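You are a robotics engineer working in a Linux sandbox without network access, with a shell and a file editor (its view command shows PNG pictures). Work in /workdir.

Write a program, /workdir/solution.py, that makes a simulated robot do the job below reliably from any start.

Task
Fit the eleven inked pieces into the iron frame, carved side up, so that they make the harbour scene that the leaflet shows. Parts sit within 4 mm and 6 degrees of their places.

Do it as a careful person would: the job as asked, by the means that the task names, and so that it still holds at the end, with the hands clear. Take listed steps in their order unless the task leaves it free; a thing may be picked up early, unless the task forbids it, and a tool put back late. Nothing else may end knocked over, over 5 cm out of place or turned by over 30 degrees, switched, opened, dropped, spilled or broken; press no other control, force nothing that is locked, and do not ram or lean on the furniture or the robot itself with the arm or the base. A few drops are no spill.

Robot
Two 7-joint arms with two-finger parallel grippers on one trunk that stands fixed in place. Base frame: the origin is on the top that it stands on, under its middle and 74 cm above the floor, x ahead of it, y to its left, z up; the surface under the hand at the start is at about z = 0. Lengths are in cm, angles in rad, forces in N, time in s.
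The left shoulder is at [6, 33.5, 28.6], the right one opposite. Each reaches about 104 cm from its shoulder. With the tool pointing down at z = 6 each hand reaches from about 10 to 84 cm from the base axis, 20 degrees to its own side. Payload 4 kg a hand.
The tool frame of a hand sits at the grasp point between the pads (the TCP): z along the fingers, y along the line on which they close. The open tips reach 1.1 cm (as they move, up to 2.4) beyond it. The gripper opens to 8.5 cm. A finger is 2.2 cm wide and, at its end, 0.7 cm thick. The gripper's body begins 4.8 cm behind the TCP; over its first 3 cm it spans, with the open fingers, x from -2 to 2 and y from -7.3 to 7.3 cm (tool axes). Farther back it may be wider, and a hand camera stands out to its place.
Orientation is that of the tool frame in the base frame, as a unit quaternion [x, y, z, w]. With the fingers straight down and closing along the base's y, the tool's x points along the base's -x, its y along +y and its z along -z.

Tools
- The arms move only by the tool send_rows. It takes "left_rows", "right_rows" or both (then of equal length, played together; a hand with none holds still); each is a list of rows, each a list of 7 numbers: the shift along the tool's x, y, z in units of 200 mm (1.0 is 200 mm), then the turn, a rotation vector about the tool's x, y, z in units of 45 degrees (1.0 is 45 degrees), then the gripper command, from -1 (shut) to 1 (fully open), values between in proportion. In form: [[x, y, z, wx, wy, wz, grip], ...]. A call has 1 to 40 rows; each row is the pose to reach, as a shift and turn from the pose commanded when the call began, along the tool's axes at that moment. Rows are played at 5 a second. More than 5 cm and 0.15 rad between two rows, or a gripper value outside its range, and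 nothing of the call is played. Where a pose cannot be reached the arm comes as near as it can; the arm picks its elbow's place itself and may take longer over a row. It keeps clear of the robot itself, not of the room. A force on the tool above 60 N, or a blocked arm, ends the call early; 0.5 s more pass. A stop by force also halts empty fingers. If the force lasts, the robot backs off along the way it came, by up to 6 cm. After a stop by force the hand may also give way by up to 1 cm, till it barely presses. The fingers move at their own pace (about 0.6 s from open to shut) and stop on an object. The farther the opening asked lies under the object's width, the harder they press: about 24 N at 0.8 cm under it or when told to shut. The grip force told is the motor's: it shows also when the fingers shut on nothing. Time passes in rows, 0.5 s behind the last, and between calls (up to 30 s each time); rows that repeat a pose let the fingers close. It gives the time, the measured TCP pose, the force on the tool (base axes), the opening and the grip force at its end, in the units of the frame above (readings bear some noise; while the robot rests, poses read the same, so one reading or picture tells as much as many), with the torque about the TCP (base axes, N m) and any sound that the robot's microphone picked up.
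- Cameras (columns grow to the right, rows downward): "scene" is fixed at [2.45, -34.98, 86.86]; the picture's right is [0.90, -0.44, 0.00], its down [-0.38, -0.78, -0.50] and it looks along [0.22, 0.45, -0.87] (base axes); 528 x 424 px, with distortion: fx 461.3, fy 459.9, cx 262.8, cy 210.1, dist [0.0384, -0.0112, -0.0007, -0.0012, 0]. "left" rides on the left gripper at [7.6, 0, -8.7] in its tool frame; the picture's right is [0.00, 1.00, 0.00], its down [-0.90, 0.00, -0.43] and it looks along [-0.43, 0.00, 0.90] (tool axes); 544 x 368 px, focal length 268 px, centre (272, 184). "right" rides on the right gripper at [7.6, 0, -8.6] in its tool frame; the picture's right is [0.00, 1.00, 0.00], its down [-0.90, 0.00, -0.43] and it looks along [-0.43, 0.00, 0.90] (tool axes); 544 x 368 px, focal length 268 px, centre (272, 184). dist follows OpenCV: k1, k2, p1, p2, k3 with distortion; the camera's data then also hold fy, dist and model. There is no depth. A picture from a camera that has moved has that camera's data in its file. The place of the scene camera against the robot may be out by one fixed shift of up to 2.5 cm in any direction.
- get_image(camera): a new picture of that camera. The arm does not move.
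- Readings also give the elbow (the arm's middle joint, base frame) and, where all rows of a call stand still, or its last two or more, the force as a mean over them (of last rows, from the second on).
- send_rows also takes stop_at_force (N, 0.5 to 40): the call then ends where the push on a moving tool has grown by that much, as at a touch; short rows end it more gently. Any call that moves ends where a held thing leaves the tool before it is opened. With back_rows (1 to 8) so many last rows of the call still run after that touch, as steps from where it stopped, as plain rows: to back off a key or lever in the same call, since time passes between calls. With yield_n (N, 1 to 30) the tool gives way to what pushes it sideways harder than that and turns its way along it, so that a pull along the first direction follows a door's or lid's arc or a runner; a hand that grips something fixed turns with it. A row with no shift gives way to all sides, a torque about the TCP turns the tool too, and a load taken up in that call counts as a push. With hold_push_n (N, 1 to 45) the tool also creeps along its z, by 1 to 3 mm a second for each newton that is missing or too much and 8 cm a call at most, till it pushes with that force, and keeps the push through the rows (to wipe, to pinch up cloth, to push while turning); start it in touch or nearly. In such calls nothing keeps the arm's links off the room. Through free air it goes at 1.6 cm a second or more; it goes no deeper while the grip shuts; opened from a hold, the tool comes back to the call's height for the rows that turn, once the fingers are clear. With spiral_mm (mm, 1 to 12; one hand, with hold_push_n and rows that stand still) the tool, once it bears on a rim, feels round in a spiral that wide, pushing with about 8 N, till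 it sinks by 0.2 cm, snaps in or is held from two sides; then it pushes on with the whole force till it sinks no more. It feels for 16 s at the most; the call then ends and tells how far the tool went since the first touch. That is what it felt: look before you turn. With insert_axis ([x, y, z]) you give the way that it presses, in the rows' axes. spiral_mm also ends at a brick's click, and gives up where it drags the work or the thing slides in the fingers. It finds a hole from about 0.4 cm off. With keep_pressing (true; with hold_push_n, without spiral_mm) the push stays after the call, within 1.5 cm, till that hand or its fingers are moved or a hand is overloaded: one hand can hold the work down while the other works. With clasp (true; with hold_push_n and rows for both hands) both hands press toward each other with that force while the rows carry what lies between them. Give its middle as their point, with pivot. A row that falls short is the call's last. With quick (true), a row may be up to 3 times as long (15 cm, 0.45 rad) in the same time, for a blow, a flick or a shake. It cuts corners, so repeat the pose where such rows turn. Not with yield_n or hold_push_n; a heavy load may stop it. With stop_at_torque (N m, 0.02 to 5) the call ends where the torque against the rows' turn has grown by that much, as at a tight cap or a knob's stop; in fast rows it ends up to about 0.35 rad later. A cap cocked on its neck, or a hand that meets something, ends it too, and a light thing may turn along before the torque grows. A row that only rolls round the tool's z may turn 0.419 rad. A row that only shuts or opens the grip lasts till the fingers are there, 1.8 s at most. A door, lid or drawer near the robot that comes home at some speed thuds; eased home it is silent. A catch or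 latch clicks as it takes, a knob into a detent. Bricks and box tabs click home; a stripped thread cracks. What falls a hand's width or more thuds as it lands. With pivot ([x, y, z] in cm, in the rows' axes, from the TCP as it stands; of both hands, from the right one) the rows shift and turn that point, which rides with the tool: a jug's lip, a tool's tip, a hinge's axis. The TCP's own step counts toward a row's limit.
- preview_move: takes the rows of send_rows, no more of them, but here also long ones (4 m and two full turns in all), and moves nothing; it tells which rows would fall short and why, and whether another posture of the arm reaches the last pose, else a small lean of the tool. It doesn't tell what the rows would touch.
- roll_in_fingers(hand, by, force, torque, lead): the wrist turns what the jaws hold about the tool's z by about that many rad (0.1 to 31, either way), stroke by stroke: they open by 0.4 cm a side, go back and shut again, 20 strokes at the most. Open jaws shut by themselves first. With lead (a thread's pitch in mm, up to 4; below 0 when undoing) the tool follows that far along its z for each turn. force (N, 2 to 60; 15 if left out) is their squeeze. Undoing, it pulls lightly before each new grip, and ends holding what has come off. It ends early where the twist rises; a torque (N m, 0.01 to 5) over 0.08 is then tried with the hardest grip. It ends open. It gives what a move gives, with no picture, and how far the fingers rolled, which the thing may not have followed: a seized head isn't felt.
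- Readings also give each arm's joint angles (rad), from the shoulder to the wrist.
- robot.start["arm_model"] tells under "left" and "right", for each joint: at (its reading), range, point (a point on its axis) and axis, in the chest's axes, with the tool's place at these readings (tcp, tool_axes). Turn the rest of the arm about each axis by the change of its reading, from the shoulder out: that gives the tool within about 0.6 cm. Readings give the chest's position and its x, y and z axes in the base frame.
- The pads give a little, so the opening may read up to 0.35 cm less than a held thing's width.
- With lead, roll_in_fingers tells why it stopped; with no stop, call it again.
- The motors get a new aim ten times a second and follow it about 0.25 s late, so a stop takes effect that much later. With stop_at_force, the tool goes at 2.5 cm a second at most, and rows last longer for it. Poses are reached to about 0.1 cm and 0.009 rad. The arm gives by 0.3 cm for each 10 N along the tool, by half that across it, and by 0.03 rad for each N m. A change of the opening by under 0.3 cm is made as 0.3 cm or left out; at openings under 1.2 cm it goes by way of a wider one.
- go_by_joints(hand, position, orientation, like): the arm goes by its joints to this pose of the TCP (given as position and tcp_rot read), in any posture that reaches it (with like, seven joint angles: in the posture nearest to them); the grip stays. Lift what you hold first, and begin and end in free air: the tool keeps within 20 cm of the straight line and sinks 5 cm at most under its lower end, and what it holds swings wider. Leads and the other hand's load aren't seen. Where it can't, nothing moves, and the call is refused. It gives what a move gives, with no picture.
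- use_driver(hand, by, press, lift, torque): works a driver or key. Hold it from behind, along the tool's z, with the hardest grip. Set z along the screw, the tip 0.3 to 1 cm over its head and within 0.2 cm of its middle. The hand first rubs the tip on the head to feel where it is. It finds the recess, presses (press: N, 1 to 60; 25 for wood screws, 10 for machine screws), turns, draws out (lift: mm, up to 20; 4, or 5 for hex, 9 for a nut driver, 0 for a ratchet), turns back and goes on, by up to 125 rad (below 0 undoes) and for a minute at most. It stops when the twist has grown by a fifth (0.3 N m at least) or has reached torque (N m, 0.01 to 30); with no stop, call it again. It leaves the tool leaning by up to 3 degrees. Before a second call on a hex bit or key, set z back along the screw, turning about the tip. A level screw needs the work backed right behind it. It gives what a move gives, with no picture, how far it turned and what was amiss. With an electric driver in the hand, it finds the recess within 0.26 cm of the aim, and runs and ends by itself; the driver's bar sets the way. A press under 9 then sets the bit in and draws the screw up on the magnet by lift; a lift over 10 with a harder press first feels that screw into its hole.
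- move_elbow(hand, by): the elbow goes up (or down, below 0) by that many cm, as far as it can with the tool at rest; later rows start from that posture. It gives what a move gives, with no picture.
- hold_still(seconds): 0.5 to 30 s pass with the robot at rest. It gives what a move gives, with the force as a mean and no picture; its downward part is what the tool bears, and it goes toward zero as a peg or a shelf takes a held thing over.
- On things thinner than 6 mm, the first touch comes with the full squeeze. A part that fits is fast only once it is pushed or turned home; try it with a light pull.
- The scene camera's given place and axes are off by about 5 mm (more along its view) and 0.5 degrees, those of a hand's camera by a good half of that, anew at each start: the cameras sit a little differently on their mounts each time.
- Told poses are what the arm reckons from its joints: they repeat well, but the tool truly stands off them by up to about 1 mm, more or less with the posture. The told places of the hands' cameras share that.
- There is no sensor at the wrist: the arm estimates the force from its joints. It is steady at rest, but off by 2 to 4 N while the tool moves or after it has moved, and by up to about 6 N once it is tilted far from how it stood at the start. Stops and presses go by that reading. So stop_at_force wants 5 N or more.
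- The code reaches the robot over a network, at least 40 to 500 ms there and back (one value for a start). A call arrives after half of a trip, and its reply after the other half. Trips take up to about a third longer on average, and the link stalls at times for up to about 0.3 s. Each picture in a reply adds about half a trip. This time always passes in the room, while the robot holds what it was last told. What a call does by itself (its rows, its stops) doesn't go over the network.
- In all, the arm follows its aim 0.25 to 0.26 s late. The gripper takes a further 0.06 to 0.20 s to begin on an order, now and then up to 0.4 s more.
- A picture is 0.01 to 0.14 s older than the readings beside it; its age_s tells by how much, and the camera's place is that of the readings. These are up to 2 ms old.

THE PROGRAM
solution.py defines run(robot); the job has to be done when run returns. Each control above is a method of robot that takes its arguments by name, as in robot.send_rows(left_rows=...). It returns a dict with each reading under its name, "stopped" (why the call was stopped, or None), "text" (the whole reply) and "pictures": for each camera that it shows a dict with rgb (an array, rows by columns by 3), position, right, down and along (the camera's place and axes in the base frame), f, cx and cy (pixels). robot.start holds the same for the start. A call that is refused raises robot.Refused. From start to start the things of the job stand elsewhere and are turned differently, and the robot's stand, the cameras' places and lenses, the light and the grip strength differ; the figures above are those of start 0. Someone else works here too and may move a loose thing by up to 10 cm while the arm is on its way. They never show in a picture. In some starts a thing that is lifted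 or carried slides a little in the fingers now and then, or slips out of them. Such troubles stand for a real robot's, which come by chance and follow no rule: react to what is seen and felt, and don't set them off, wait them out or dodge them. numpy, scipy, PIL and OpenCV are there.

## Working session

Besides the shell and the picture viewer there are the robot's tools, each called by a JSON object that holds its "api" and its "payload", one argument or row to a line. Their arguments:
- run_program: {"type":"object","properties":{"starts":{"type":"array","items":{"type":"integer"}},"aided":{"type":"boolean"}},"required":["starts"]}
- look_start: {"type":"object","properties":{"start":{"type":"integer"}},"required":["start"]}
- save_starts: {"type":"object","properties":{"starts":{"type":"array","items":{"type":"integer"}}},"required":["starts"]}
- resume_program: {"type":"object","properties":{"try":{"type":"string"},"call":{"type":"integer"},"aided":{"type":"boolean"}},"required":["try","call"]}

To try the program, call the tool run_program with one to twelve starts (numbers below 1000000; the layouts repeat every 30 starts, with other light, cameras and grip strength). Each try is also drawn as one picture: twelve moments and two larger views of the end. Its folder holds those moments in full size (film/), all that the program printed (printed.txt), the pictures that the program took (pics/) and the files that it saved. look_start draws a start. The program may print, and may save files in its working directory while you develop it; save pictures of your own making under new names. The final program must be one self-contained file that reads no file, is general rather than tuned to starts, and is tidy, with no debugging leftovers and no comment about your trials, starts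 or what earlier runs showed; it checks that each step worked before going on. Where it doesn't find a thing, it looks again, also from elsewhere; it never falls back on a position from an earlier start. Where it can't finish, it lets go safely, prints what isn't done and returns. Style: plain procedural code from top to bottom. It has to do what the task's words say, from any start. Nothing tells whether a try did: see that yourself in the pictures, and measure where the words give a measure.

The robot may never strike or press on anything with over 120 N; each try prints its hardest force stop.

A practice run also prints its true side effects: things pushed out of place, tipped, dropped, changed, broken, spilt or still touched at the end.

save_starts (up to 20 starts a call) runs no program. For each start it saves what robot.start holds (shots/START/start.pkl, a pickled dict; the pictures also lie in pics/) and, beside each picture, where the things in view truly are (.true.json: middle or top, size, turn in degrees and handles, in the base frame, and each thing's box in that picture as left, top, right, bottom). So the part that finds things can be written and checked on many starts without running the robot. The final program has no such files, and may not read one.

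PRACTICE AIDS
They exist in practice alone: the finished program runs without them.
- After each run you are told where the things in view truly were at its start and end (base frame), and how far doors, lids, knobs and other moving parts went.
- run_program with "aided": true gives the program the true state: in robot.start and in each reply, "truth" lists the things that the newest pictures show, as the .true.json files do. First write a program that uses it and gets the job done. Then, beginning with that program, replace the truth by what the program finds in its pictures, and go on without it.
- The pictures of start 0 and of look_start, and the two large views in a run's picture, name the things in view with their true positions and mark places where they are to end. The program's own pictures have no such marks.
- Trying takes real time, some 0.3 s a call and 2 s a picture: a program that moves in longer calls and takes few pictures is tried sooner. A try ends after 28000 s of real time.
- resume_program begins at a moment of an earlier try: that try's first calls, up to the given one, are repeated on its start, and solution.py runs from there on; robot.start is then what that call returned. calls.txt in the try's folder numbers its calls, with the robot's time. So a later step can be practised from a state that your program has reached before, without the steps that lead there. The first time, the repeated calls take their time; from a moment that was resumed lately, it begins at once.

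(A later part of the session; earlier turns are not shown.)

```bash
cd /workdir; mkdir -p dev; cat > dev/mont.py <<'E'
import pickle,numpy as np,cv2,sys
def load(s): return pickle.load(open(f'/workdir/shots/{s}/start.pkl','rb'))
if __name__=='__main__':
    for k,rng in enumerate([range(0,12),range(12,24),range(24,32)]):
        ims=[]
        for s in rng:
            im=load(s)['pictures']['scene']['rgb'][:,:,::-1].copy()
            im=cv2.resize(im,(528,424))
            cv2.putText(im,str(s),(5,25),0,0.9,(0,255,255),2)
            ims.append(im)
        while len(ims)%4: ims.append(ims[0]*0)
        cv2.imwrite(f'dev/scene{k}.png',np.vstack([np.hstack(ims[i:i+4]) for i in range(0,len(ims),4)]))
E
python3 dev/mont.py
python3 - <<'E'
import json,glob,pickle
for s in range(32):
    th={}
    for f in glob.glob(f'shots/{s}/pics/*.true.json'):
        for t in json.load(open(f))['things']: th[t['name']]=t
    d=pickle.load(open(f'shots/{s}/start.pkl','rb'))
    print('==',s,d['left_position'],d['right_position'],d['chest position'],{c:(p['rgb'].shape,p['f']) for c,p in d['pictures'].items()})
    print('  ',[ (n,t['centre'],t.get('yaw')) for n,t in th.items() if 'piece' not in n])
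    print('  ',[ (n[:-6],t['centre'],t.get('yaw'),t['tilt']) for n,t in sorted(th.items()) if 'piece' in n])
E
```

```text
== 0 [42.05, 18.64, 32.43] [42.92, -16.49, 28.92] [0.0, -0.0, 28.57] {'scene': ((424, 528, 3), 461.3), 'right': ((368, 544, 3), 268.2), 'left': ((368, 544, 3), 268.2)}
   [('iron frame', [35.0, 9.0, 1.6], -90.0), ('puzzle block leaflet', [63.7, 17.0, 13.3], -93.0), ('puzzle work board', [37.5, 9.0, 0.5], -90.0), ('yellow t-shirt', [47.2, -39.7, 3.5], None), ('washing tub', [47.0, -41.0, 4.3], -90.0)]
   [('boat', [44.9, -16.0, 2.0], -113.0, 0), ('cloud', [48.1, 1.1, 2.0], 22.0, 0), ('fish', [21.4, -22.2, 1.5], -156.0, 15), ('gull', [19.4, 22.4, 1.1], -49.0, 0), ('hill', [26.8, 32.9, 2.0], 138.0, 0), ('pebble', [47.8, 16.3, 2.0], 60.0, 0), ('ray', [39.0, 36.3, 2.0], 50.0, 0), ('reed', [44.7, -7.4, 2.0], -38.0, 0), ('sun', [23.9, -8.6, 2.0], -146.0, 0), ('tower', [37.1, 24.3, 2.0], -12.0, 0), ('wave', [36.9, 45.0, 1.6], -136.0, 13)]
== 1 [46.88, 27.54, 27.04] [45.63, -5.89, 22.45] [-0.01, 0.01, 28.59] {'scene': ((424, 528, 3), 502.3), 'right': ((368, 544, 3), 268.2), 'left': ((368, 544, 3), 268.2)}
   [('iron frame', [30.0, 14.0, 1.6], -90.0), ('puzzle block leaflet', [59.2, 17.1, 13.3], -90.0), ('puzzle work board', [32.5, 14.0, 0.5], -90.0), ('yellow t-shirt', [42.2, -34.7, 3.5], None), ('washing tub', [42.0, -36.0, 4.3], -90.0)]
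   [('boat', [35.8, -12.7, 2.0], -99.0, 0), ('cloud', [42.5, 5.3, 2.0], 110.0, 0), ('fish', [11.5, -15.1, 1.1], 92.0, 0), ('gull', [10.4, 23.7, 1.1], -126.0, 0), ('hill', [21.0, 40.6, 2.0], 80.0, 0), ('pebble', [41.8, 35.6, 2.0], -36.0, 0), ('ray', [32.1, 44.6, 2.0], 23.0, 0), ('reed', [32.5, -2.5, 2.0], -82.0, 0), ('tower', [44.2, 24.4, 2.0], 99.0, 0), ('wave', [44.9, 50.1, 1.5], -34.0, 12)]
== 2 [37.46, 3.27, 27.77] [43.26, -43.05, 25.44] [-0.0, 0.01, 28.59] {'scene': ((424, 528, 3), 468.2), 'right': ((368, 544, 3), 268.2), 'left': ((368, 544, 3), 268.2)}
   [('iron frame', [35.0, -1.0, 1.6], -90.0), ('yellow t-shirt', [47.3, -49.7, 3.5], None), ('washing tub', [47.0, -51.0, 4.3], -90.0), ('puzzle work board', [37.5, -1.0, 0.5], -90.0), ('puzzle block leaflet', [63.8, -0.5, 13.3], -89.0)]
   [('boat', [38.1, -25.9, 2.0], 149.0, 0), ('cloud', [46.2, -16.5, 2.0], -57.0, 0), ('fish', [27.0, -38.0, 1.4], 48.0, 12), ('gull', [27.8, 12.4, 2.0], -180.0, 0), ('hill', [28.7, 23.5, 2.0], -28.0, 0), ('pebble', [49.1, -6.3, 2.0], 155.0, 0), ('ray', [47.5, 34.5, 1.7], 69.0, 13), ('reed', [37.5, -17.5, 2.0], -82.0, 0), ('sun', [22.3, -14.1, 1.7], -157.0, 13), ('tower', [38.5, 19.5, 2.0], 37.0, 0), ('wave', [33.7, 35.3, 1.5], 28.0, 11)]
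== 3 [45.52, 29.76, 29.1] [44.33, -12.24, 32.3] [0.01, 0.02, 28.57] {'scene': ((424, 528, 3), 567.8), 'right': ((368, 544, 3), 268.2), 'left': ((368, 544, 3), 268.2)}
   [('iron frame', [24.5, 15.7, 1.6], 1.0), ('puzzle block leaflet', [64.3, 15.1, 13.3], -89.0), ('puzzle work board', [37.7, 13.9, 0.5], -90.0), ('yellow t-shirt', [47.2, -34.7, 3.5], None), ('washing tub', [47.0, -36.0, 4.3], -90.0), ('brown carton left bottom flap', [50.8, -24.0, 71.8], None)]
   [('boat', [45.9, -18.7, 2.0], -166.0, 0), ('cloud', [47.6, 7.0, 2.0], 35.0, 0), ('fish', [29.8, -21.0, 1.7], -5.0, 19), ('gull', [26.0, 31.6, 2.0], -42.0, 0), ('hill', [28.2, 40.9, 2.0], 6.0, 0), ('pebble', [40.7, 21.4, 2.0], 113.0, 0), ('ray', [40.0, 37.8, 2.0], 42.0, 0), ('reed', [36.2, 2.6, 2.0], 106.0, 0), ('tower', [48.7, 34.2, 2.0], -83.0, 0), ('wave', [52.3, 46.4, 1.8], 46.0, 15)]
== 4 [53.57, 9.02, 27.9] [46.98, -38.87, 25.07] [-0.01, 0.01, 28.57] {'scene': ((424, 528, 3), 567.8), 'right': ((368, 544, 3), 268.2), 'left': ((368, 544, 3), 268.2)}
   [('iron frame', [35.0, -1.0, 1.6], -90.0), ('puzzle block leaflet', [63.8, -1.0, 13.3], -90.0), ('yellow t-shirt', [47.3, -49.7, 3.5], None), ('washing tub', [47.0, -51.0, 4.3], -90.0), ('puzzle work board', [37.5, -1.0, 0.5], -90.0)]
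   [('boat', [48.0, -29.3, 2.0], 0.0, 0), ('cloud', [49.3, -11.2, 2.0], -43.0, 0), ('fish', [22.6, -34.1, 1.7], 174.0, 16), ('gull', [25.2, 15.2, 2.0], -123.0, 0), ('hill', [28.0, 26.0, 2.0], 6.0, 0), ('pebble', [36.3, 14.2, 2.0], -16.0, 0), ('ray', [36.0, 36.2, 1.1], -155.0, 0), ('reed', [37.5, -17.5, 2.0], -82.0, 0), ('tower', [48.3, -1.1, 2.0], 77.0, 0), ('wave', [50.4, 29.3, 2.0], 67.0, 0)]
== 5 [41.48, 19.75, 33.15] [43.35, -15.33, 30.64] [0.0, 0.01, 28.57] {'scene': ((424, 528, 3), 459.8), 'right': ((368, 544, 3), 268.2), 'left': ((368, 544, 3), 268.2)}
   [('iron frame', [29.6, 8.8, 1.6], -90.0), ('puzzle block leaflet', [58.5, 11.8, 13.3], -90.0), ('puzzle work board', [32.1, 8.8, 0.5], -90.0), ('yellow t-shirt', [42.3, -39.7, 3.5], None), ('washing tub', [42.0, -41.0, 4.3], -90.0)]
   [('boat', [43.8, -20.0, 2.0], 43.0, 0), ('cloud', [42.8, 1.6, 2.0], -157.0, 0), ('fish', [18.4, -19.8, 2.0], 37.0, 0), ('gull', [20.8, 26.8, 2.0], -8.0, 0), ('hill', [22.7, 35.8, 2.0], 6.0, 0), ('pebble', [43.4, 13.0, 2.0], 146.0, 0), ('ray', [42.2, 35.9, 2.0], 86.0, 0), ('reed', [36.5, -9.0, 2.0], 157.0, 0), ('sun', [14.2, 3.6, 1.1], 43.0, 0), ('tower', [31.2, 30.8, 2.0], 79.0, 0), ('wave', [36.6, 45.5, 1.1], -103.0, 0)]
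== 6 [37.6, -0.36, 26.24] [49.51, -47.74, 26.46] [-0.01, 0.0, 28.59] {'scene': ((424, 528, 3), 405.9), 'right': ((368, 544, 3), 268.2), 'left': ((368, 544, 3), 268.2)}
   [('iron frame', [35.0, -1.0, 1.6], -90.0), ('yellow t-shirt', [47.3, -49.7, 3.5], None), ('washing tub', [47.0, -51.0, 4.3], -90.0), ('puzzle work board', [37.5, -1.0, 0.5], -90.0), ('puzzle block leaflet', [64.3, 3.7, 13.3], -92.0)]
   [('boat', [44.7, -27.2, 2.0], -28.0, 0), ('cloud', [48.8, -11.1, 2.0], 37.0, 0), ('fish', [24.0, -33.9, 2.0], -127.0, 0), ('gull', [14.0, 11.9, 1.1], -152.0, 0), ('hill', [22.8, 25.9, 1.8], -14.0, 14), ('pebble', [48.6, 19.8, 2.0], 169.0, 0), ('ray', [36.2, 29.6, 2.0], -49.0, 0), ('reed', [37.5, -17.5, 2.0], -82.0, 0), ('sun', [19.5, 2.1, 1.1], 55.0, 0), ('tower', [48.0, 3.2, 2.0], -111.0, 0), ('wave', [48.9, 28.1, 2.0], 177.0, 0)]
== 7 [44.6, 11.26, 28.14] [48.62, -24.29, 27.11] [0.01, 0.01, 28.58] {'scene': ((424, 528, 3), 507.4), 'right': ((368, 544, 3), 268.2), 'left': ((368, 544, 3), 268.2)}
   [('iron frame', [26.9, 6.0, 1.6], -4.0), ('puzzle block leaflet', [58.8, 4.0, 13.3], -90.0), ('puzzle work board', [32.3, 5.5, 0.5], -92.0), ('yellow t-shirt', [42.3, -44.7, 3.5], None), ('washing tub', [42.0, -46.0, 4.3], -90.0)]
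   [('boat', [33.8, -23.5, 2.0], 28.0, 0), ('cloud', [34.9, -10.6, 2.0], 27.0, 0), ('fish', [25.4, -27.0, 2.0], 91.0, 0), ('gull', [17.0, 19.2, 1.6], 156.0, 12), ('hill', [20.7, 27.6, 2.0], 31.0, 0), ('pebble', [32.9, 22.0, 2.0], -104.0, 0), ('ray', [30.8, 31.9, 2.0], 177.0, 0), ('reed', [42.3, 7.8, 2.0], -151.0, 0), ('sun', [19.4, -12.0, 2.0], 127.0, 0), ('tower', [42.4, 21.6, 2.0], -100.0, 0), ('wave', [47.0, 33.4, 2.0], 166.0, 0)]
== 8 [49.39, 22.67, 29.07] [44.1, -13.04, 30.17] [0.02, 0.0, 28.59] {'scene': ((424, 528, 3), 502.3), 'right': ((368, 544, 3), 268.2), 'left': ((368, 544, 3), 268.2)}
   [('iron frame', [35.0, 9.0, 1.6], -90.0), ('puzzle block leaflet', [64.0, 9.1, 13.3], -89.0), ('puzzle work board', [37.5, 9.0, 0.5], -90.0), ('yellow t-shirt', [47.2, -39.7, 3.5], None), ('washing tub', [47.0, -41.0, 4.3], -90.0)]
   [('boat', [42.1, -21.6, 2.0], -32.0, 0), ('cloud', [46.6, -12.5, 2.0], -27.0, 0), ('fish', [18.3, -18.4, 1.1], -118.0, 0), ('gull', [16.1, 24.2, 1.1], 26.0, 0), ('hill', [25.6, 32.4, 2.0], -111.0, 0), ('pebble', [40.8, 24.3, 2.0], -57.0, 0), ('ray', [37.5, 36.0, 2.0], -78.0, 0), ('reed', [48.9, 9.2, 2.0], -12.0, 0), ('sun', [17.9, 0.8, 1.1], 32.0, 0), ('tower', [49.5, 18.3, 2.0], -178.0, 0), ('wave', [46.9, 43.8, 1.7], 84.0, 20)]
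== 9 [37.44, 3.84, 33.89] [35.87, -28.7, 35.51] [-0.0, -0.0, 28.6] {'scene': ((424, 528, 3), 527.9), 'right': ((368, 544, 3), 268.2), 'left': ((368, 544, 3), 268.2)}
   [('iron frame', [32.5, -0.5, 1.6], 163.0), ('puzzle work board', [38.1, -0.2, 0.5], -89.0), ('puzzle block leaflet', [63.8, -1.0, 13.3], -90.0), ('yellow t-shirt', [47.2, -49.7, 3.5], None), ('washing tub', [47.0, -51.0, 4.3], -90.0)]
   [('boat', [45.4, -33.5, 2.0], -169.0, 0), ('cloud', [48.8, 4.1, 2.0], -34.0, 0), ('fish', [30.2, -37.8, 1.1], 177.0, 0), ('gull', [25.7, 15.4, 2.0], -159.0, 0), ('hill', [25.2, 26.4, 2.0], -175.0, 0), ('pebble', [38.0, 16.3, 2.0], -101.0, 0), ('ray', [49.1, 26.8, 2.0], -170.0, 0), ('reed', [38.3, -16.7, 2.0], -81.0, 0), ('tower', [47.5, 16.4, 2.0], -97.0, 0), ('wave', [51.9, 34.8, 1.7], 65.0, 21)]
== 10 [49.11, 23.31, 32.53] [34.8, -14.33, 34.96] [0.01, -0.01, 28.59] {'scene': ((424, 528, 3), 567.0), 'right': ((368, 544, 3), 268.2), 'left': ((368, 544, 3), 268.2)}
   [('iron frame', [35.0, 9.0, 1.6], -90.0), ('puzzle block leaflet', [64.6, 5.9, 13.3], -91.0), ('puzzle work board', [37.5, 9.0, 0.5], -90.0), ('yellow t-shirt', [47.3, -39.7, 3.5], None), ('washing tub', [47.0, -41.0, 4.3], -90.0)]
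   [('boat', [43.5, -23.5, 2.0], 4.0, 0), ('cloud', [48.0, -0.4, 2.0], 36.0, 0), ('fish', [24.5, -17.1, 2.0], 161.0, 0), ('gull', [24.8, 26.4, 2.0], 177.0, 0), ('hill', [28.0, 36.0, 2.0], 6.0, 0), ('pebble', [37.8, 24.3, 2.0], -1.0, 0), ('ray', [50.7, 45.4, 1.1], 64.0, 0), ('reed', [37.5, -7.5, 2.0], -82.0, 0), ('sun', [15.1, -3.3, 1.1], 41.0, 0), ('tower', [47.0, 25.5, 2.0], -98.0, 0), ('wave', [50.0, 35.9, 2.0], -89.0, 0)]
== 11 [50.73, 19.64, 27.32] [43.52, -14.79, 31.03] [0.01, 0.01, 28.58] {'scene': ((424, 528, 3), 493.1), 'right': ((368, 544, 3), 268.2), 'left': ((368, 544, 3), 268.2)}
   [('iron frame', [26.2, 9.6, 1.6], -89.0), ('puzzle block leaflet', [63.8, 12.6, 13.3], -91.0), ('puzzle work board', [37.5, 9.0, 0.5], -90.0), ('yellow t-shirt', [47.2, -39.7, 3.5], None), ('washing tub', [47.0, -41.0, 4.3], -90.0)]
   [('boat', [41.9, -23.8, 2.0], 0.0, 0), ('cloud', [39.7, -9.1, 2.0], 137.0, 0), ('fish', [28.2, -21.3, 2.0], 29.0, 0), ('gull', [28.0, 25.5, 2.0], -100.0, 0), ('hill', [25.4, 35.5, 2.0], 129.0, 0), ('pebble', [43.5, 15.1, 2.0], 51.0, 0), ('ray', [38.5, 44.0, 1.7], -11.0, 17), ('reed', [48.5, 1.1, 2.0], 132.0, 0), ('sun', [12.3, -3.0, 1.1], 154.0, 0), ('tower', [47.0, 25.5, 2.0], -98.0, 0), ('wave', [52.7, 45.7, 1.1], 48.0, 0)]
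== 12 [39.64, 23.41, 34.21] [43.13, -15.89, 28.94] [-0.01, 0.0, 28.58] {'scene': ((424, 528, 3), 452.7), 'right': ((368, 544, 3), 268.2), 'left': ((368, 544, 3), 268.2)}
   [('iron frame', [35.0, 14.0, 1.6], -90.0), ('yellow t-shirt', [47.2, -34.7, 3.5], None), ('washing tub', [47.0, -36.0, 4.3], -90.0), ('puzzle work board', [37.5, 14.0, 0.5], -90.0), ('puzzle block leaflet', [63.8, 14.0, 13.3], -90.0)]
   [('boat', [42.5, -18.5, 2.0], 9.0, 0), ('cloud', [47.5, 2.0, 2.0], -146.0, 0), ('fish', [15.4, -13.8, 1.1], -168.0, 0), ('gull', [22.8, 24.0, 1.8], -91.0, 23), ('hill', [24.7, 38.6, 2.0], -22.0, 0), ('pebble', [41.9, 35.0, 2.0], 169.0, 0), ('ray', [33.8, 49.5, 1.7], 126.0, 12), ('reed', [36.5, -4.9, 2.0], -37.0, 0), ('sun', [21.0, -3.4, 1.5], 148.0, 14), ('tower', [48.5, 10.0, 2.0], -36.0, 0), ('wave', [49.9, 46.6, 2.0], -168.0, 0)]
== 13 [37.57, -0.95, 22.41] [42.84, -49.26, 26.97] [-0.0, 0.0, 28.58] {'scene': ((424, 528, 3), 498.0), 'right': ((368, 544, 3), 268.2), 'left': ((368, 544, 3), 268.2)}
   [('iron frame', [25.0, -1.0, 1.6], -90.0), ('puzzle block leaflet', [53.8, -1.0, 13.3], -90.0), ('yellow t-shirt', [37.3, -49.7, 3.5], None), ('puzzle work board', [27.5, -1.0, 0.5], -90.0), ('washing tub', [37.0, -51.0, 4.3], -90.0)]
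   [('boat', [39.2, -30.3, 2.0], -81.0, 0), ('cloud', [37.0, -17.5, 2.0], -6.0, 0), ('fish', [14.8, -27.3, 2.0], 143.0, 0), ('gull', [6.7, 17.4, 1.1], -89.0, 0), ('hill', [16.1, 24.6, 2.0], 131.0, 0), ('pebble', [39.0, 6.4, 2.0], -48.0, 0), ('ray', [27.2, 29.8, 2.0], 43.0, 0), ('reed', [27.5, -17.5, 2.0], -82.0, 0), ('sun', [10.3, 3.5, 1.1], -85.0, 0), ('tower', [37.0, 15.5, 2.0], -98.0, 0), ('wave', [41.2, 33.8, 1.8], 11.0, 20)]
== 14 [44.33, 12.1, 27.16] [48.15, -31.55, 25.03] [0.03, -0.01, 28.58] {'scene': ((424, 528, 3), 518.7), 'right': ((368, 544, 3), 268.2), 'left': ((368, 544, 3), 268.2)}
   [('iron frame', [35.0, 4.0, 1.6], -90.0), ('yellow t-shirt', [47.2, -44.7, 3.5], None), ('washing tub', [47.0, -46.0, 4.3], -90.0), ('puzzle block leaflet', [63.8, 4.0, 13.3], -90.0), ('puzzle work board', [37.5, 4.0, 0.5], -90.0)]
   [('boat', [44.2, -22.1, 2.0], -106.0, 0), ('cloud', [47.0, -12.5, 2.0], -6.0, 0), ('fish', [21.9, -21.4, 1.6], -130.0, 13), ('gull', [16.3, 13.7, 1.1], 123.0, 0), ('hill', [23.2, 28.3, 1.9], 18.0, 16), ('pebble', [37.5, 20.5, 2.0], -102.0, 0), ('ray', [51.9, 30.2, 1.9], 38.0, 17), ('reed', [37.5, -12.5, 2.0], -82.0, 0), ('sun', [21.6, -12.8, 1.6], 60.0, 12), ('tower', [48.6, 3.2, 2.0], -33.0, 0), ('wave', [47.2, 38.0, 2.0], -3.0, 0)]
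== 15 [36.93, 7.03, 35.46] [46.25, -28.56, 26.25] [-0.02, -0.0, 28.59] {'scene': ((424, 528, 3), 460.6), 'right': ((368, 544, 3), 268.2), 'left': ((368, 544, 3), 268.2)}
   [('iron frame', [35.0, 4.0, 1.6], -90.0), ('yellow t-shirt', [47.3, -44.7, 3.5], None), ('washing tub', [47.0, -46.0, 4.3], -90.0), ('puzzle work board', [37.5, 4.0, 0.5], -90.0), ('puzzle block leaflet', [64.0, 3.0, 13.3], -89.0)]
   [('boat', [45.7, -25.3, 2.0], -36.0, 0), ('cloud', [47.0, -15.6, 2.0], 106.0, 0), ('fish', [21.1, -30.2, 1.5], -11.0, 12), ('gull', [16.2, 21.3, 1.1], 11.0, 0), ('hill', [28.0, 31.0, 2.0], 6.0, 0), ('pebble', [49.0, 15.2, 2.0], -107.0, 0), ('ray', [21.4, 9.8, 1.5], -82.0, 13), ('reed', [37.5, -12.5, 2.0], -82.0, 0), ('sun', [36.0, -22.5, 2.0], 139.0, 0), ('tower', [48.0, 26.3, 2.0], -23.0, 0), ('wave', [40.8, 39.6, 1.6], 82.0, 16)]
== 16 [50.46, 20.14, 26.12] [50.01, -21.26, 28.13] [0.01, 0.01, 28.57] {'scene': ((424, 528, 3), 425.2), 'right': ((368, 544, 3), 268.2), 'left': ((368, 544, 3), 268.2)}
   [('iron frame', [30.9, 8.9, 1.6], -27.0), ('puzzle block leaflet', [63.8, 9.0, 13.3], -90.0), ('puzzle work board', [37.5, 9.0, 0.5], -90.0), ('yellow t-shirt', [47.3, -39.7, 3.5], None), ('washing tub', [47.0, -41.0, 4.3], -90.0)]
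   [('boat', [43.6, -18.6, 2.0], -120.0, 0), ('cloud', [48.4, -0.6, 2.0], 5.0, 0), ('fish', [13.2, -21.2, 1.1], -58.0, 0), ('gull', [31.0, 25.2, 2.0], -94.0, 0), ('hill', [24.8, 35.9, 2.0], -11.0, 0), ('pebble', [39.8, 28.0, 2.0], -41.0, 0), ('ray', [36.0, 39.1, 2.0], -144.0, 0), ('reed', [37.5, -7.5, 2.0], -82.0, 0), ('sun', [13.5, -7.4, 1.1], 122.0, 0), ('tower', [48.3, 21.2, 2.0], -48.0, 0), ('wave', [49.3, 39.8, 2.0], 84.0, 0)]
== 17 [42.79, 16.89, 26.49] [42.6, -17.34, 31.85] [0.0, -0.01, 28.58] {'scene': ((424, 528, 3), 438.6), 'right': ((368, 544, 3), 268.2), 'left': ((368, 544, 3), 268.2)}
   [('iron frame', [35.0, 9.0, 1.6], -90.0), ('puzzle work board', [37.5, 9.0, 0.5], -90.0), ('puzzle block leaflet', [63.6, 10.6, 13.3], -92.0), ('yellow t-shirt', [47.3, -39.7, 3.5], None), ('washing tub', [47.0, -41.0, 4.3], -90.0)]
   [('boat', [45.4, -18.3, 2.0], -165.0, 0), ('cloud', [47.0, -7.5, 2.0], -6.0, 0), ('fish', [28.0, -26.1, 1.6], 81.0, 18), ('gull', [22.1, 25.5, 1.6], 79.0, 19), ('hill', [28.0, 36.0, 2.0], 6.0, 0), ('pebble', [37.5, 25.5, 2.0], -102.0, 0), ('ray', [38.8, 43.7, 1.8], 97.0, 19), ('reed', [37.5, -7.5, 2.0], -82.0, 0), ('sun', [21.4, 12.7, 1.5], 174.0, 15), ('tower', [47.6, 26.8, 2.0], 85.0, 0), ('wave', [48.0, 42.5, 2.0], -7.0, 0)]
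== 18 [36.53, 8.64, 34.53] [45.95, -29.11, 24.69] [-0.0, -0.0, 28.58] {'scene': ((424, 528, 3), 567.8), 'right': ((368, 544, 3), 268.2), 'left': ((368, 544, 3), 268.2)}
   [('iron frame', [35.0, 4.0, 1.6], -90.0), ('yellow t-shirt', [47.3, -44.7, 3.5], None), ('washing tub', [47.0, -46.0, 4.3], -90.0), ('puzzle work board', [37.5, 4.0, 0.5], -90.0), ('puzzle block leaflet', [64.3, 0.3, 13.3], -91.0)]
   [('boat', [44.4, -25.0, 2.0], -8.0, 0), ('cloud', [49.1, 2.5, 2.0], 56.0, 0), ('fish', [22.6, -30.5, 1.7], 148.0, 20), ('gull', [14.4, 19.5, 1.1], -120.0, 0), ('hill', [24.1, 31.3, 2.0], 27.0, 0), ('pebble', [37.5, 20.5, 2.0], -102.0, 0), ('ray', [34.0, 37.7, 2.0], 7.0, 0), ('reed', [43.0, -14.0, 2.0], 108.0, 0), ('sun', [10.3, -4.2, 1.1], 16.0, 0), ('tower', [47.0, 20.5, 2.0], -98.0, 0), ('wave', [47.8, 35.3, 2.0], -76.0, 0)]
== 19 [50.31, 20.45, 22.52] [47.97, -25.63, 26.24] [-0.0, 0.01, 28.59] {'scene': ((424, 528, 3), 567.8), 'right': ((368, 544, 3), 268.2), 'left': ((368, 544, 3), 268.2)}
   [('iron frame', [30.0, 9.0, 1.6], -90.0), ('puzzle block leaflet', [58.8, 9.0, 13.3], -90.0), ('yellow t-shirt', [42.2, -39.7, 3.5], None), ('washing tub', [42.0, -41.0, 4.3], -90.0), ('puzzle work board', [32.5, 9.0, 0.5], -90.0)]
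   [('boat', [33.8, -22.6, 2.0], -90.0, 0), ('cloud', [44.3, -13.6, 2.0], 106.0, 0), ('fish', [13.0, -23.9, 1.1], 118.0, 0), ('gull', [14.1, 17.9, 1.1], 70.0, 0), ('hill', [20.5, 29.5, 2.0], 102.0, 0), ('pebble', [43.6, 29.1, 2.0], 80.0, 0), ('ray', [30.6, 43.7, 1.8], 41.0, 15), ('reed', [32.5, -7.5, 2.0], -82.0, 0), ('sun', [11.6, -6.4, 1.1], -89.0, 0), ('tower', [44.6, 5.1, 2.0], -176.0, 0), ('wave', [42.9, 46.5, 1.1], 132.0, 0)]
== 20 [41.06, 20.59, 31.75] [42.04, -18.55, 31.72] [0.01, 0.01, 28.58] {'scene': ((424, 528, 3), 381.5), 'right': ((368, 544, 3), 268.2), 'left': ((368, 544, 3), 268.2)}
   [('iron frame', [30.0, 9.0, 1.6], -90.0), ('puzzle block leaflet', [58.6, 9.1, 13.3], -89.0), ('puzzle work board', [32.5, 9.0, 0.5], -90.0), ('yellow t-shirt', [42.3, -39.7, 3.5], None), ('washing tub', [42.0, -41.0, 4.3], -90.0)]
   [('boat', [42.2, -18.8, 2.0], 149.0, 0), ('cloud', [44.0, -1.6, 2.0], 32.0, 0), ('fish', [10.9, -20.4, 1.1], -160.0, 0), ('gull', [12.5, 24.4, 1.1], -97.0, 0), ('hill', [17.5, 36.1, 1.8], 132.0, 12), ('pebble', [44.3, 12.6, 2.0], 29.0, 0), ('ray', [45.1, 36.1, 2.0], -34.0, 0), ('reed', [32.5, -7.5, 2.0], -82.0, 0), ('sun', [13.9, 6.6, 1.1], 146.0, 0), ('tower', [31.8, 26.8, 2.0], 160.0, 0), ('wave', [46.5, 45.0, 1.5], -94.0, 15)]
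== 21 [48.13, 25.28, 22.56] [48.12, -25.27, 28.23] [-0.0, -0.01, 28.56] {'scene': ((424, 528, 3), 448.5), 'right': ((368, 544, 3), 268.2), 'left': ((368, 544, 3), 268.2)}
   [('iron frame', [19.6, 7.9, 1.6], -92.0), ('puzzle block leaflet', [58.3, 6.0, 13.3], -91.0), ('yellow t-shirt', [42.3, -39.7, 3.5], None), ('washing tub', [42.0, -41.0, 4.3], -90.0), ('puzzle work board', [32.5, 9.0, 0.5], -90.0)]
   [('boat', [38.7, -18.0, 2.0], -165.0, 0), ('cloud', [42.0, -7.5, 2.0], -6.0, 0), ('fish', [20.1, -19.8, 2.0], -62.0, 0), ('gull', [17.5, 22.7, 1.7], 59.0, 15), ('hill', [27.8, 35.0, 2.0], -128.0, 0), ('pebble', [34.2, 12.6, 2.0], -138.0, 0), ('ray', [44.3, 37.8, 2.0], -96.0, 0), ('reed', [37.9, 1.6, 2.0], 64.0, 0), ('sun', [10.5, -7.8, 1.1], 128.0, 0), ('tower', [42.8, 17.5, 2.0], -42.0, 0), ('wave', [33.0, 45.9, 1.4], -41.0, 12)]
== 22 [44.37, 11.96, 30.2] [49.3, -22.94, 29.97] [-0.0, 0.01, 28.58] {'scene': ((424, 528, 3), 471.1), 'right': ((368, 544, 3), 268.2), 'left': ((368, 544, 3), 268.2)}
   [('iron frame', [35.0, 9.0, 1.6], -90.0), ('puzzle block leaflet', [64.1, 10.3, 13.3], -91.0), ('puzzle work board', [37.5, 9.0, 0.5], -90.0), ('yellow t-shirt', [47.3, -39.7, 3.5], None), ('washing tub', [47.0, -41.0, 4.3], -90.0)]
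   [('boat', [44.1, -22.8, 2.0], 74.0, 0), ('cloud', [48.7, -9.5, 2.0], -3.0, 0), ('gull', [25.4, 24.7, 2.0], 48.0, 0), ('hill', [23.3, 35.0, 2.0], -161.0, 0), ('pebble', [49.1, 15.4, 2.0], -50.0, 0), ('ray', [35.6, 45.8, 1.1], -17.0, 0), ('reed', [37.5, -7.5, 2.0], -82.0, 0), ('sun', [18.8, -3.5, 1.1], 8.0, 0), ('tower', [49.0, 27.7, 2.0], 41.0, 0), ('wave', [46.6, 44.7, 1.6], -91.0, 13)]
== 23 [40.95, 20.88, 28.25] [49.58, -22.27, 28.73] [0.01, -0.0, 28.59] {'scene': ((424, 528, 3), 427.9), 'right': ((368, 544, 3), 268.2), 'left': ((368, 544, 3), 268.2)}
   [('iron frame', [30.0, 9.0, 1.6], -90.0), ('puzzle block leaflet', [59.5, 10.7, 13.3], -89.0), ('puzzle work board', [32.5, 9.0, 0.5], -90.0), ('yellow t-shirt', [42.2, -39.7, 3.5], None), ('washing tub', [42.0, -41.0, 4.3], -90.0)]
   [('boat', [33.4, -23.2, 2.0], -8.0, 0), ('cloud', [41.9, -13.6, 2.0], 153.0, 0), ('fish', [20.3, -17.3, 2.0], -144.0, 0), ('gull', [13.6, 26.3, 1.1], 111.0, 0), ('hill', [22.5, 33.0, 2.0], -115.0, 0), ('pebble', [32.5, 25.5, 2.0], -102.0, 0), ('ray', [32.5, 36.0, 2.0], -78.0, 0), ('reed', [32.5, -7.5, 2.0], -82.0, 0), ('sun', [17.2, -6.2, 1.6], 118.0, 15), ('tower', [42.0, 27.1, 2.0], -52.0, 0), ('wave', [34.3, 45.9, 1.1], 101.0, 0)]
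== 24 [40.62, 21.45, 31.93] [53.72, -24.49, 24.65] [-0.02, 0.01, 28.59] {'scene': ((424, 528, 3), 420.5), 'right': ((368, 544, 3), 268.2), 'left': ((368, 544, 3), 268.2)}
   [('iron frame', [30.0, 9.0, 1.6], -90.0), ('yellow t-shirt', [42.2, -39.7, 3.5], None), ('washing tub', [42.0, -41.0, 4.3], -90.0), ('puzzle block leaflet', [59.1, 7.3, 13.3], -90.0), ('puzzle work board', [32.5, 9.0, 0.5], -90.0)]
   [('boat', [34.8, -19.6, 2.0], -148.0, 0), ('cloud', [42.7, 3.2, 2.0], -142.0, 0), ('fish', [17.4, -21.7, 1.7], 35.0, 13), ('gull', [11.9, 25.5, 1.1], -88.0, 0), ('hill', [17.2, 33.5, 1.7], 34.0, 11), ('pebble', [31.2, 24.1, 2.0], 123.0, 0), ('ray', [29.5, 40.0, 2.0], 81.0, 0), ('reed', [30.6, -10.0, 2.0], -83.0, 0), ('sun', [9.5, 0.4, 1.1], 33.0, 0), ('tower', [43.6, 27.9, 2.0], 95.0, 0), ('wave', [46.7, 45.8, 1.1], -151.0, 0)]
== 25 [54.13, -4.8, 33.53] [46.92, -47.48, 31.26] [0.0, -0.01, 28.58] {'scene': ((424, 528, 3), 567.8), 'right': ((368, 544, 3), 268.2), 'left': ((368, 544, 3), 268.2)}
   [('iron frame', [19.3, -2.5, 1.6], 95.0), ('puzzle block leaflet', [58.1, 1.0, 13.3], -90.0), ('yellow t-shirt', [42.2, -49.7, 3.5], None), ('washing tub', [42.0, -51.0, 4.3], -90.0), ('puzzle work board', [32.5, -1.0, 0.5], -90.0)]
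   [('boat', [31.8, -33.2, 2.0], -15.0, 0), ('cloud', [33.1, -2.8, 2.0], -178.0, 0), ('fish', [21.7, -30.4, 2.0], -98.0, 0), ('gull', [16.3, 14.9, 1.5], -25.0, 15), ('hill', [16.9, 23.1, 1.7], 170.0, 11), ('pebble', [32.5, 15.5, 2.0], -102.0, 0), ('ray', [29.9, 24.9, 2.0], 15.0, 0), ('reed', [43.3, 3.6, 2.0], 25.0, 0), ('sun', [27.3, -20.5, 2.0], 25.0, 0), ('tower', [42.0, 13.5, 2.0], -81.0, 0), ('wave', [34.0, 35.6, 1.5], -54.0, 13)]
== 26 [49.29, 22.87, 25.26] [47.56, -26.12, 32.42] [0.01, -0.0, 28.59] {'scene': ((424, 528, 3), 482.2), 'right': ((368, 544, 3), 268.2), 'left': ((368, 544, 3), 268.2)}
   [('iron frame', [23.7, 5.6, 1.6], -24.0), ('puzzle block leaflet', [63.3, 8.0, 13.3], -90.0), ('puzzle work board', [37.5, 9.0, 0.5], -90.0), ('yellow t-shirt', [47.3, -39.7, 3.5], None), ('washing tub', [47.0, -41.0, 4.3], -90.0)]
   [('boat', [47.7, -15.9, 2.0], -72.0, 0), ('cloud', [49.0, -7.4, 2.0], -75.0, 0), ('fish', [29.0, -22.2, 2.0], -164.0, 0), ('gull', [21.8, 21.7, 1.6], 150.0, 12), ('hill', [22.8, 36.7, 1.8], 158.0, 14), ('pebble', [39.3, 22.6, 2.0], -40.0, 0), ('ray', [39.0, 41.6, 2.0], -157.0, 0), ('reed', [48.3, 2.6, 2.0], -83.0, 0), ('sun', [13.0, -10.3, 1.1], -68.0, 0), ('tower', [47.0, 25.5, 2.0], -98.0, 0), ('wave', [50.9, 39.6, 2.0], 174.0, 0)]
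== 27 [44.86, 10.09, 30.35] [45.97, -28.92, 27.02] [0.01, 0.01, 28.58] {'scene': ((424, 528, 3), 567.8), 'right': ((368, 544, 3), 268.2), 'left': ((368, 544, 3), 268.2)}
   [('iron frame', [35.0, 4.0, 1.6], -90.0), ('yellow t-shirt', [47.3, -44.7, 3.5], None), ('puzzle block leaflet', [64.1, 3.1, 13.3], -88.0), ('washing tub', [47.0, -46.0, 4.3], -90.0), ('puzzle work board', [37.5, 4.0, 0.5], -90.0)]
   [('boat', [44.0, -23.8, 2.0], -1.0, 0), ('cloud', [47.2, -0.2, 2.0], 121.0, 0), ('fish', [17.0, -26.5, 1.1], -61.0, 0), ('gull', [17.3, 20.6, 1.1], 80.0, 0), ('hill', [25.5, 28.9, 2.0], -56.0, 0), ('pebble', [37.5, 20.5, 2.0], -102.0, 0), ('ray', [39.9, 34.2, 2.0], 147.0, 0), ('reed', [43.1, -15.2, 2.0], 103.0, 0), ('tower', [48.8, 13.9, 2.0], -9.0, 0), ('wave', [49.6, 35.7, 2.0], 103.0, 0)]
== 28 [54.13, -4.44, 28.99] [38.13, -49.73, 34.38] [0.01, 0.01, 28.57] {'scene': ((424, 528, 3), 345.4), 'right': ((368, 544, 3), 268.2), 'left': ((368, 544, 3), 268.2)}
   [('iron frame', [35.0, -6.0, 1.6], -90.0), ('puzzle block leaflet', [63.6, -6.3, 13.3], -92.0), ('yellow t-shirt', [47.2, -54.7, 3.5], None), ('puzzle work board', [37.5, -6.0, 0.5], -90.0), ('washing tub', [47.0, -56.0, 4.3], -90.0)]
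   [('boat', [47.7, -31.3, 2.0], -40.0, 0), ('cloud', [39.5, -22.5, 2.0], 126.0, 0), ('fish', [29.7, -42.4, 1.1], -101.0, 0), ('gull', [17.2, 9.4, 1.1], 157.0, 0), ('hill', [26.2, 13.9, 2.0], 79.0, 0), ('pebble', [37.5, 10.5, 2.0], -102.0, 0), ('ray', [37.5, 21.0, 2.0], -78.0, 0), ('reed', [48.6, -1.8, 2.0], -75.0, 0), ('sun', [26.3, -23.6, 2.0], 139.0, 0), ('tower', [47.1, 16.4, 2.0], 165.0, 0), ('wave', [44.2, 30.3, 1.5], -168.0, 14)]
== 29 [37.61, 1.39, 35.43] [53.42, -48.07, 24.73] [0.01, 0.01, 28.58] {'scene': ((424, 528, 3), 567.8), 'right': ((368, 544, 3), 268.2), 'left': ((368, 544, 3), 268.2)}
   [('iron frame', [32.5, 1.3, 1.6], -2.0), ('yellow t-shirt', [47.3, -49.7, 3.5], None), ('washing tub', [47.0, -51.0, 4.3], -90.0), ('puzzle work board', [37.5, -1.0, 0.5], -90.0), ('puzzle block leaflet', [64.6, 0.4, 13.3], -91.0)]
   [('boat', [43.8, -31.8, 2.0], -132.0, 0), ('cloud', [46.7, -23.0, 2.0], -137.0, 0), ('fish', [27.8, -34.8, 2.0], 34.0, 0), ('gull', [24.1, 16.7, 2.0], -94.0, 0), ('hill', [28.0, 26.0, 2.0], 6.0, 0), ('pebble', [49.2, -8.2, 2.0], 169.0, 0), ('ray', [37.6, 36.4, 1.1], -60.0, 0), ('reed', [35.6, -12.6, 2.0], -145.0, 0), ('sun', [35.1, -23.8, 2.0], 25.0, 0), ('tower', [48.7, 6.4, 2.0], 21.0, 0), ('wave', [46.7, 35.8, 1.1], -157.0, 0)]
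== 30 [43.25, 15.51, 31.96] [43.65, -14.52, 27.83] [-0.01, -0.01, 28.58] {'scene': ((424, 528, 3), 490.9), 'right': ((368, 544, 3), 268.2), 'left': ((368, 544, 3), 268.2)}
   [('iron frame', [35.0, 9.0, 1.6], -90.0), ('puzzle block leaflet', [63.7, 17.1, 13.3], -93.0), ('puzzle work board', [37.5, 9.0, 0.5], -90.0), ('yellow t-shirt', [47.3, -39.7, 3.5], None), ('washing tub', [47.0, -41.0, 4.3], -90.0)]
   [('boat', [44.9, -16.0, 2.0], -113.0, 0), ('cloud', [48.1, 1.1, 2.0], 22.0, 0), ('fish', [21.4, -22.2, 1.5], -156.0, 15), ('gull', [19.4, 22.4, 1.1], -49.0, 0), ('hill', [26.8, 32.9, 2.0], 138.0, 0), ('pebble', [47.8, 16.3, 2.0], 60.0, 0), ('ray', [39.0, 36.3, 2.0], 50.0, 0), ('reed', [44.7, -7.4, 2.0], -38.0, 0), ('sun', [23.9, -8.6, 2.0], -146.0, 0), ('tower', [37.1, 24.3, 2.0], -12.0, 0), ('wave', [36.9, 45.0, 1.6], -136.0, 13)]
== 31 [44.77, 30.78, 22.48] [45.0, -9.34, 22.48] [-0.01, 0.0, 28.57] {'scene': ((424, 528, 3), 460.2), 'right': ((368, 544, 3), 268.2), 'left': ((368, 544, 3), 268.2)}
   [('iron frame', [30.0, 14.0, 1.6], -90.0), ('puzzle block leaflet', [59.2, 17.1, 13.3], -90.0), ('puzzle work board', [32.5, 14.0, 0.5], -90.0), ('yellow t-shirt', [42.2, -34.7, 3.5], None), ('washing tub', [42.0, -36.0, 4.3], -90.0)]
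   [('boat', [35.8, -12.7, 2.0], -99.0, 0), ('cloud', [42.5, 5.3, 2.0], 110.0, 0), ('fish', [11.5, -15.1, 1.1], 92.0, 0), ('gull', [10.4, 23.7, 1.1], -126.0, 0), ('hill', [21.0, 40.6, 2.0], 80.0, 0), ('pebble', [41.8, 35.6, 2.0], -36.0, 0), ('ray', [32.1, 44.6, 2.0], 23.0, 0), ('reed', [32.5, -2.5, 2.0], -82.0, 0), ('sun', [7.9, 6.3, 1.1], -68.0, 0), ('tower', [44.2, 24.4, 2.0], 99.0, 0), ('wave', [44.9, 50.1, 1.5], -34.0, 12)]
```

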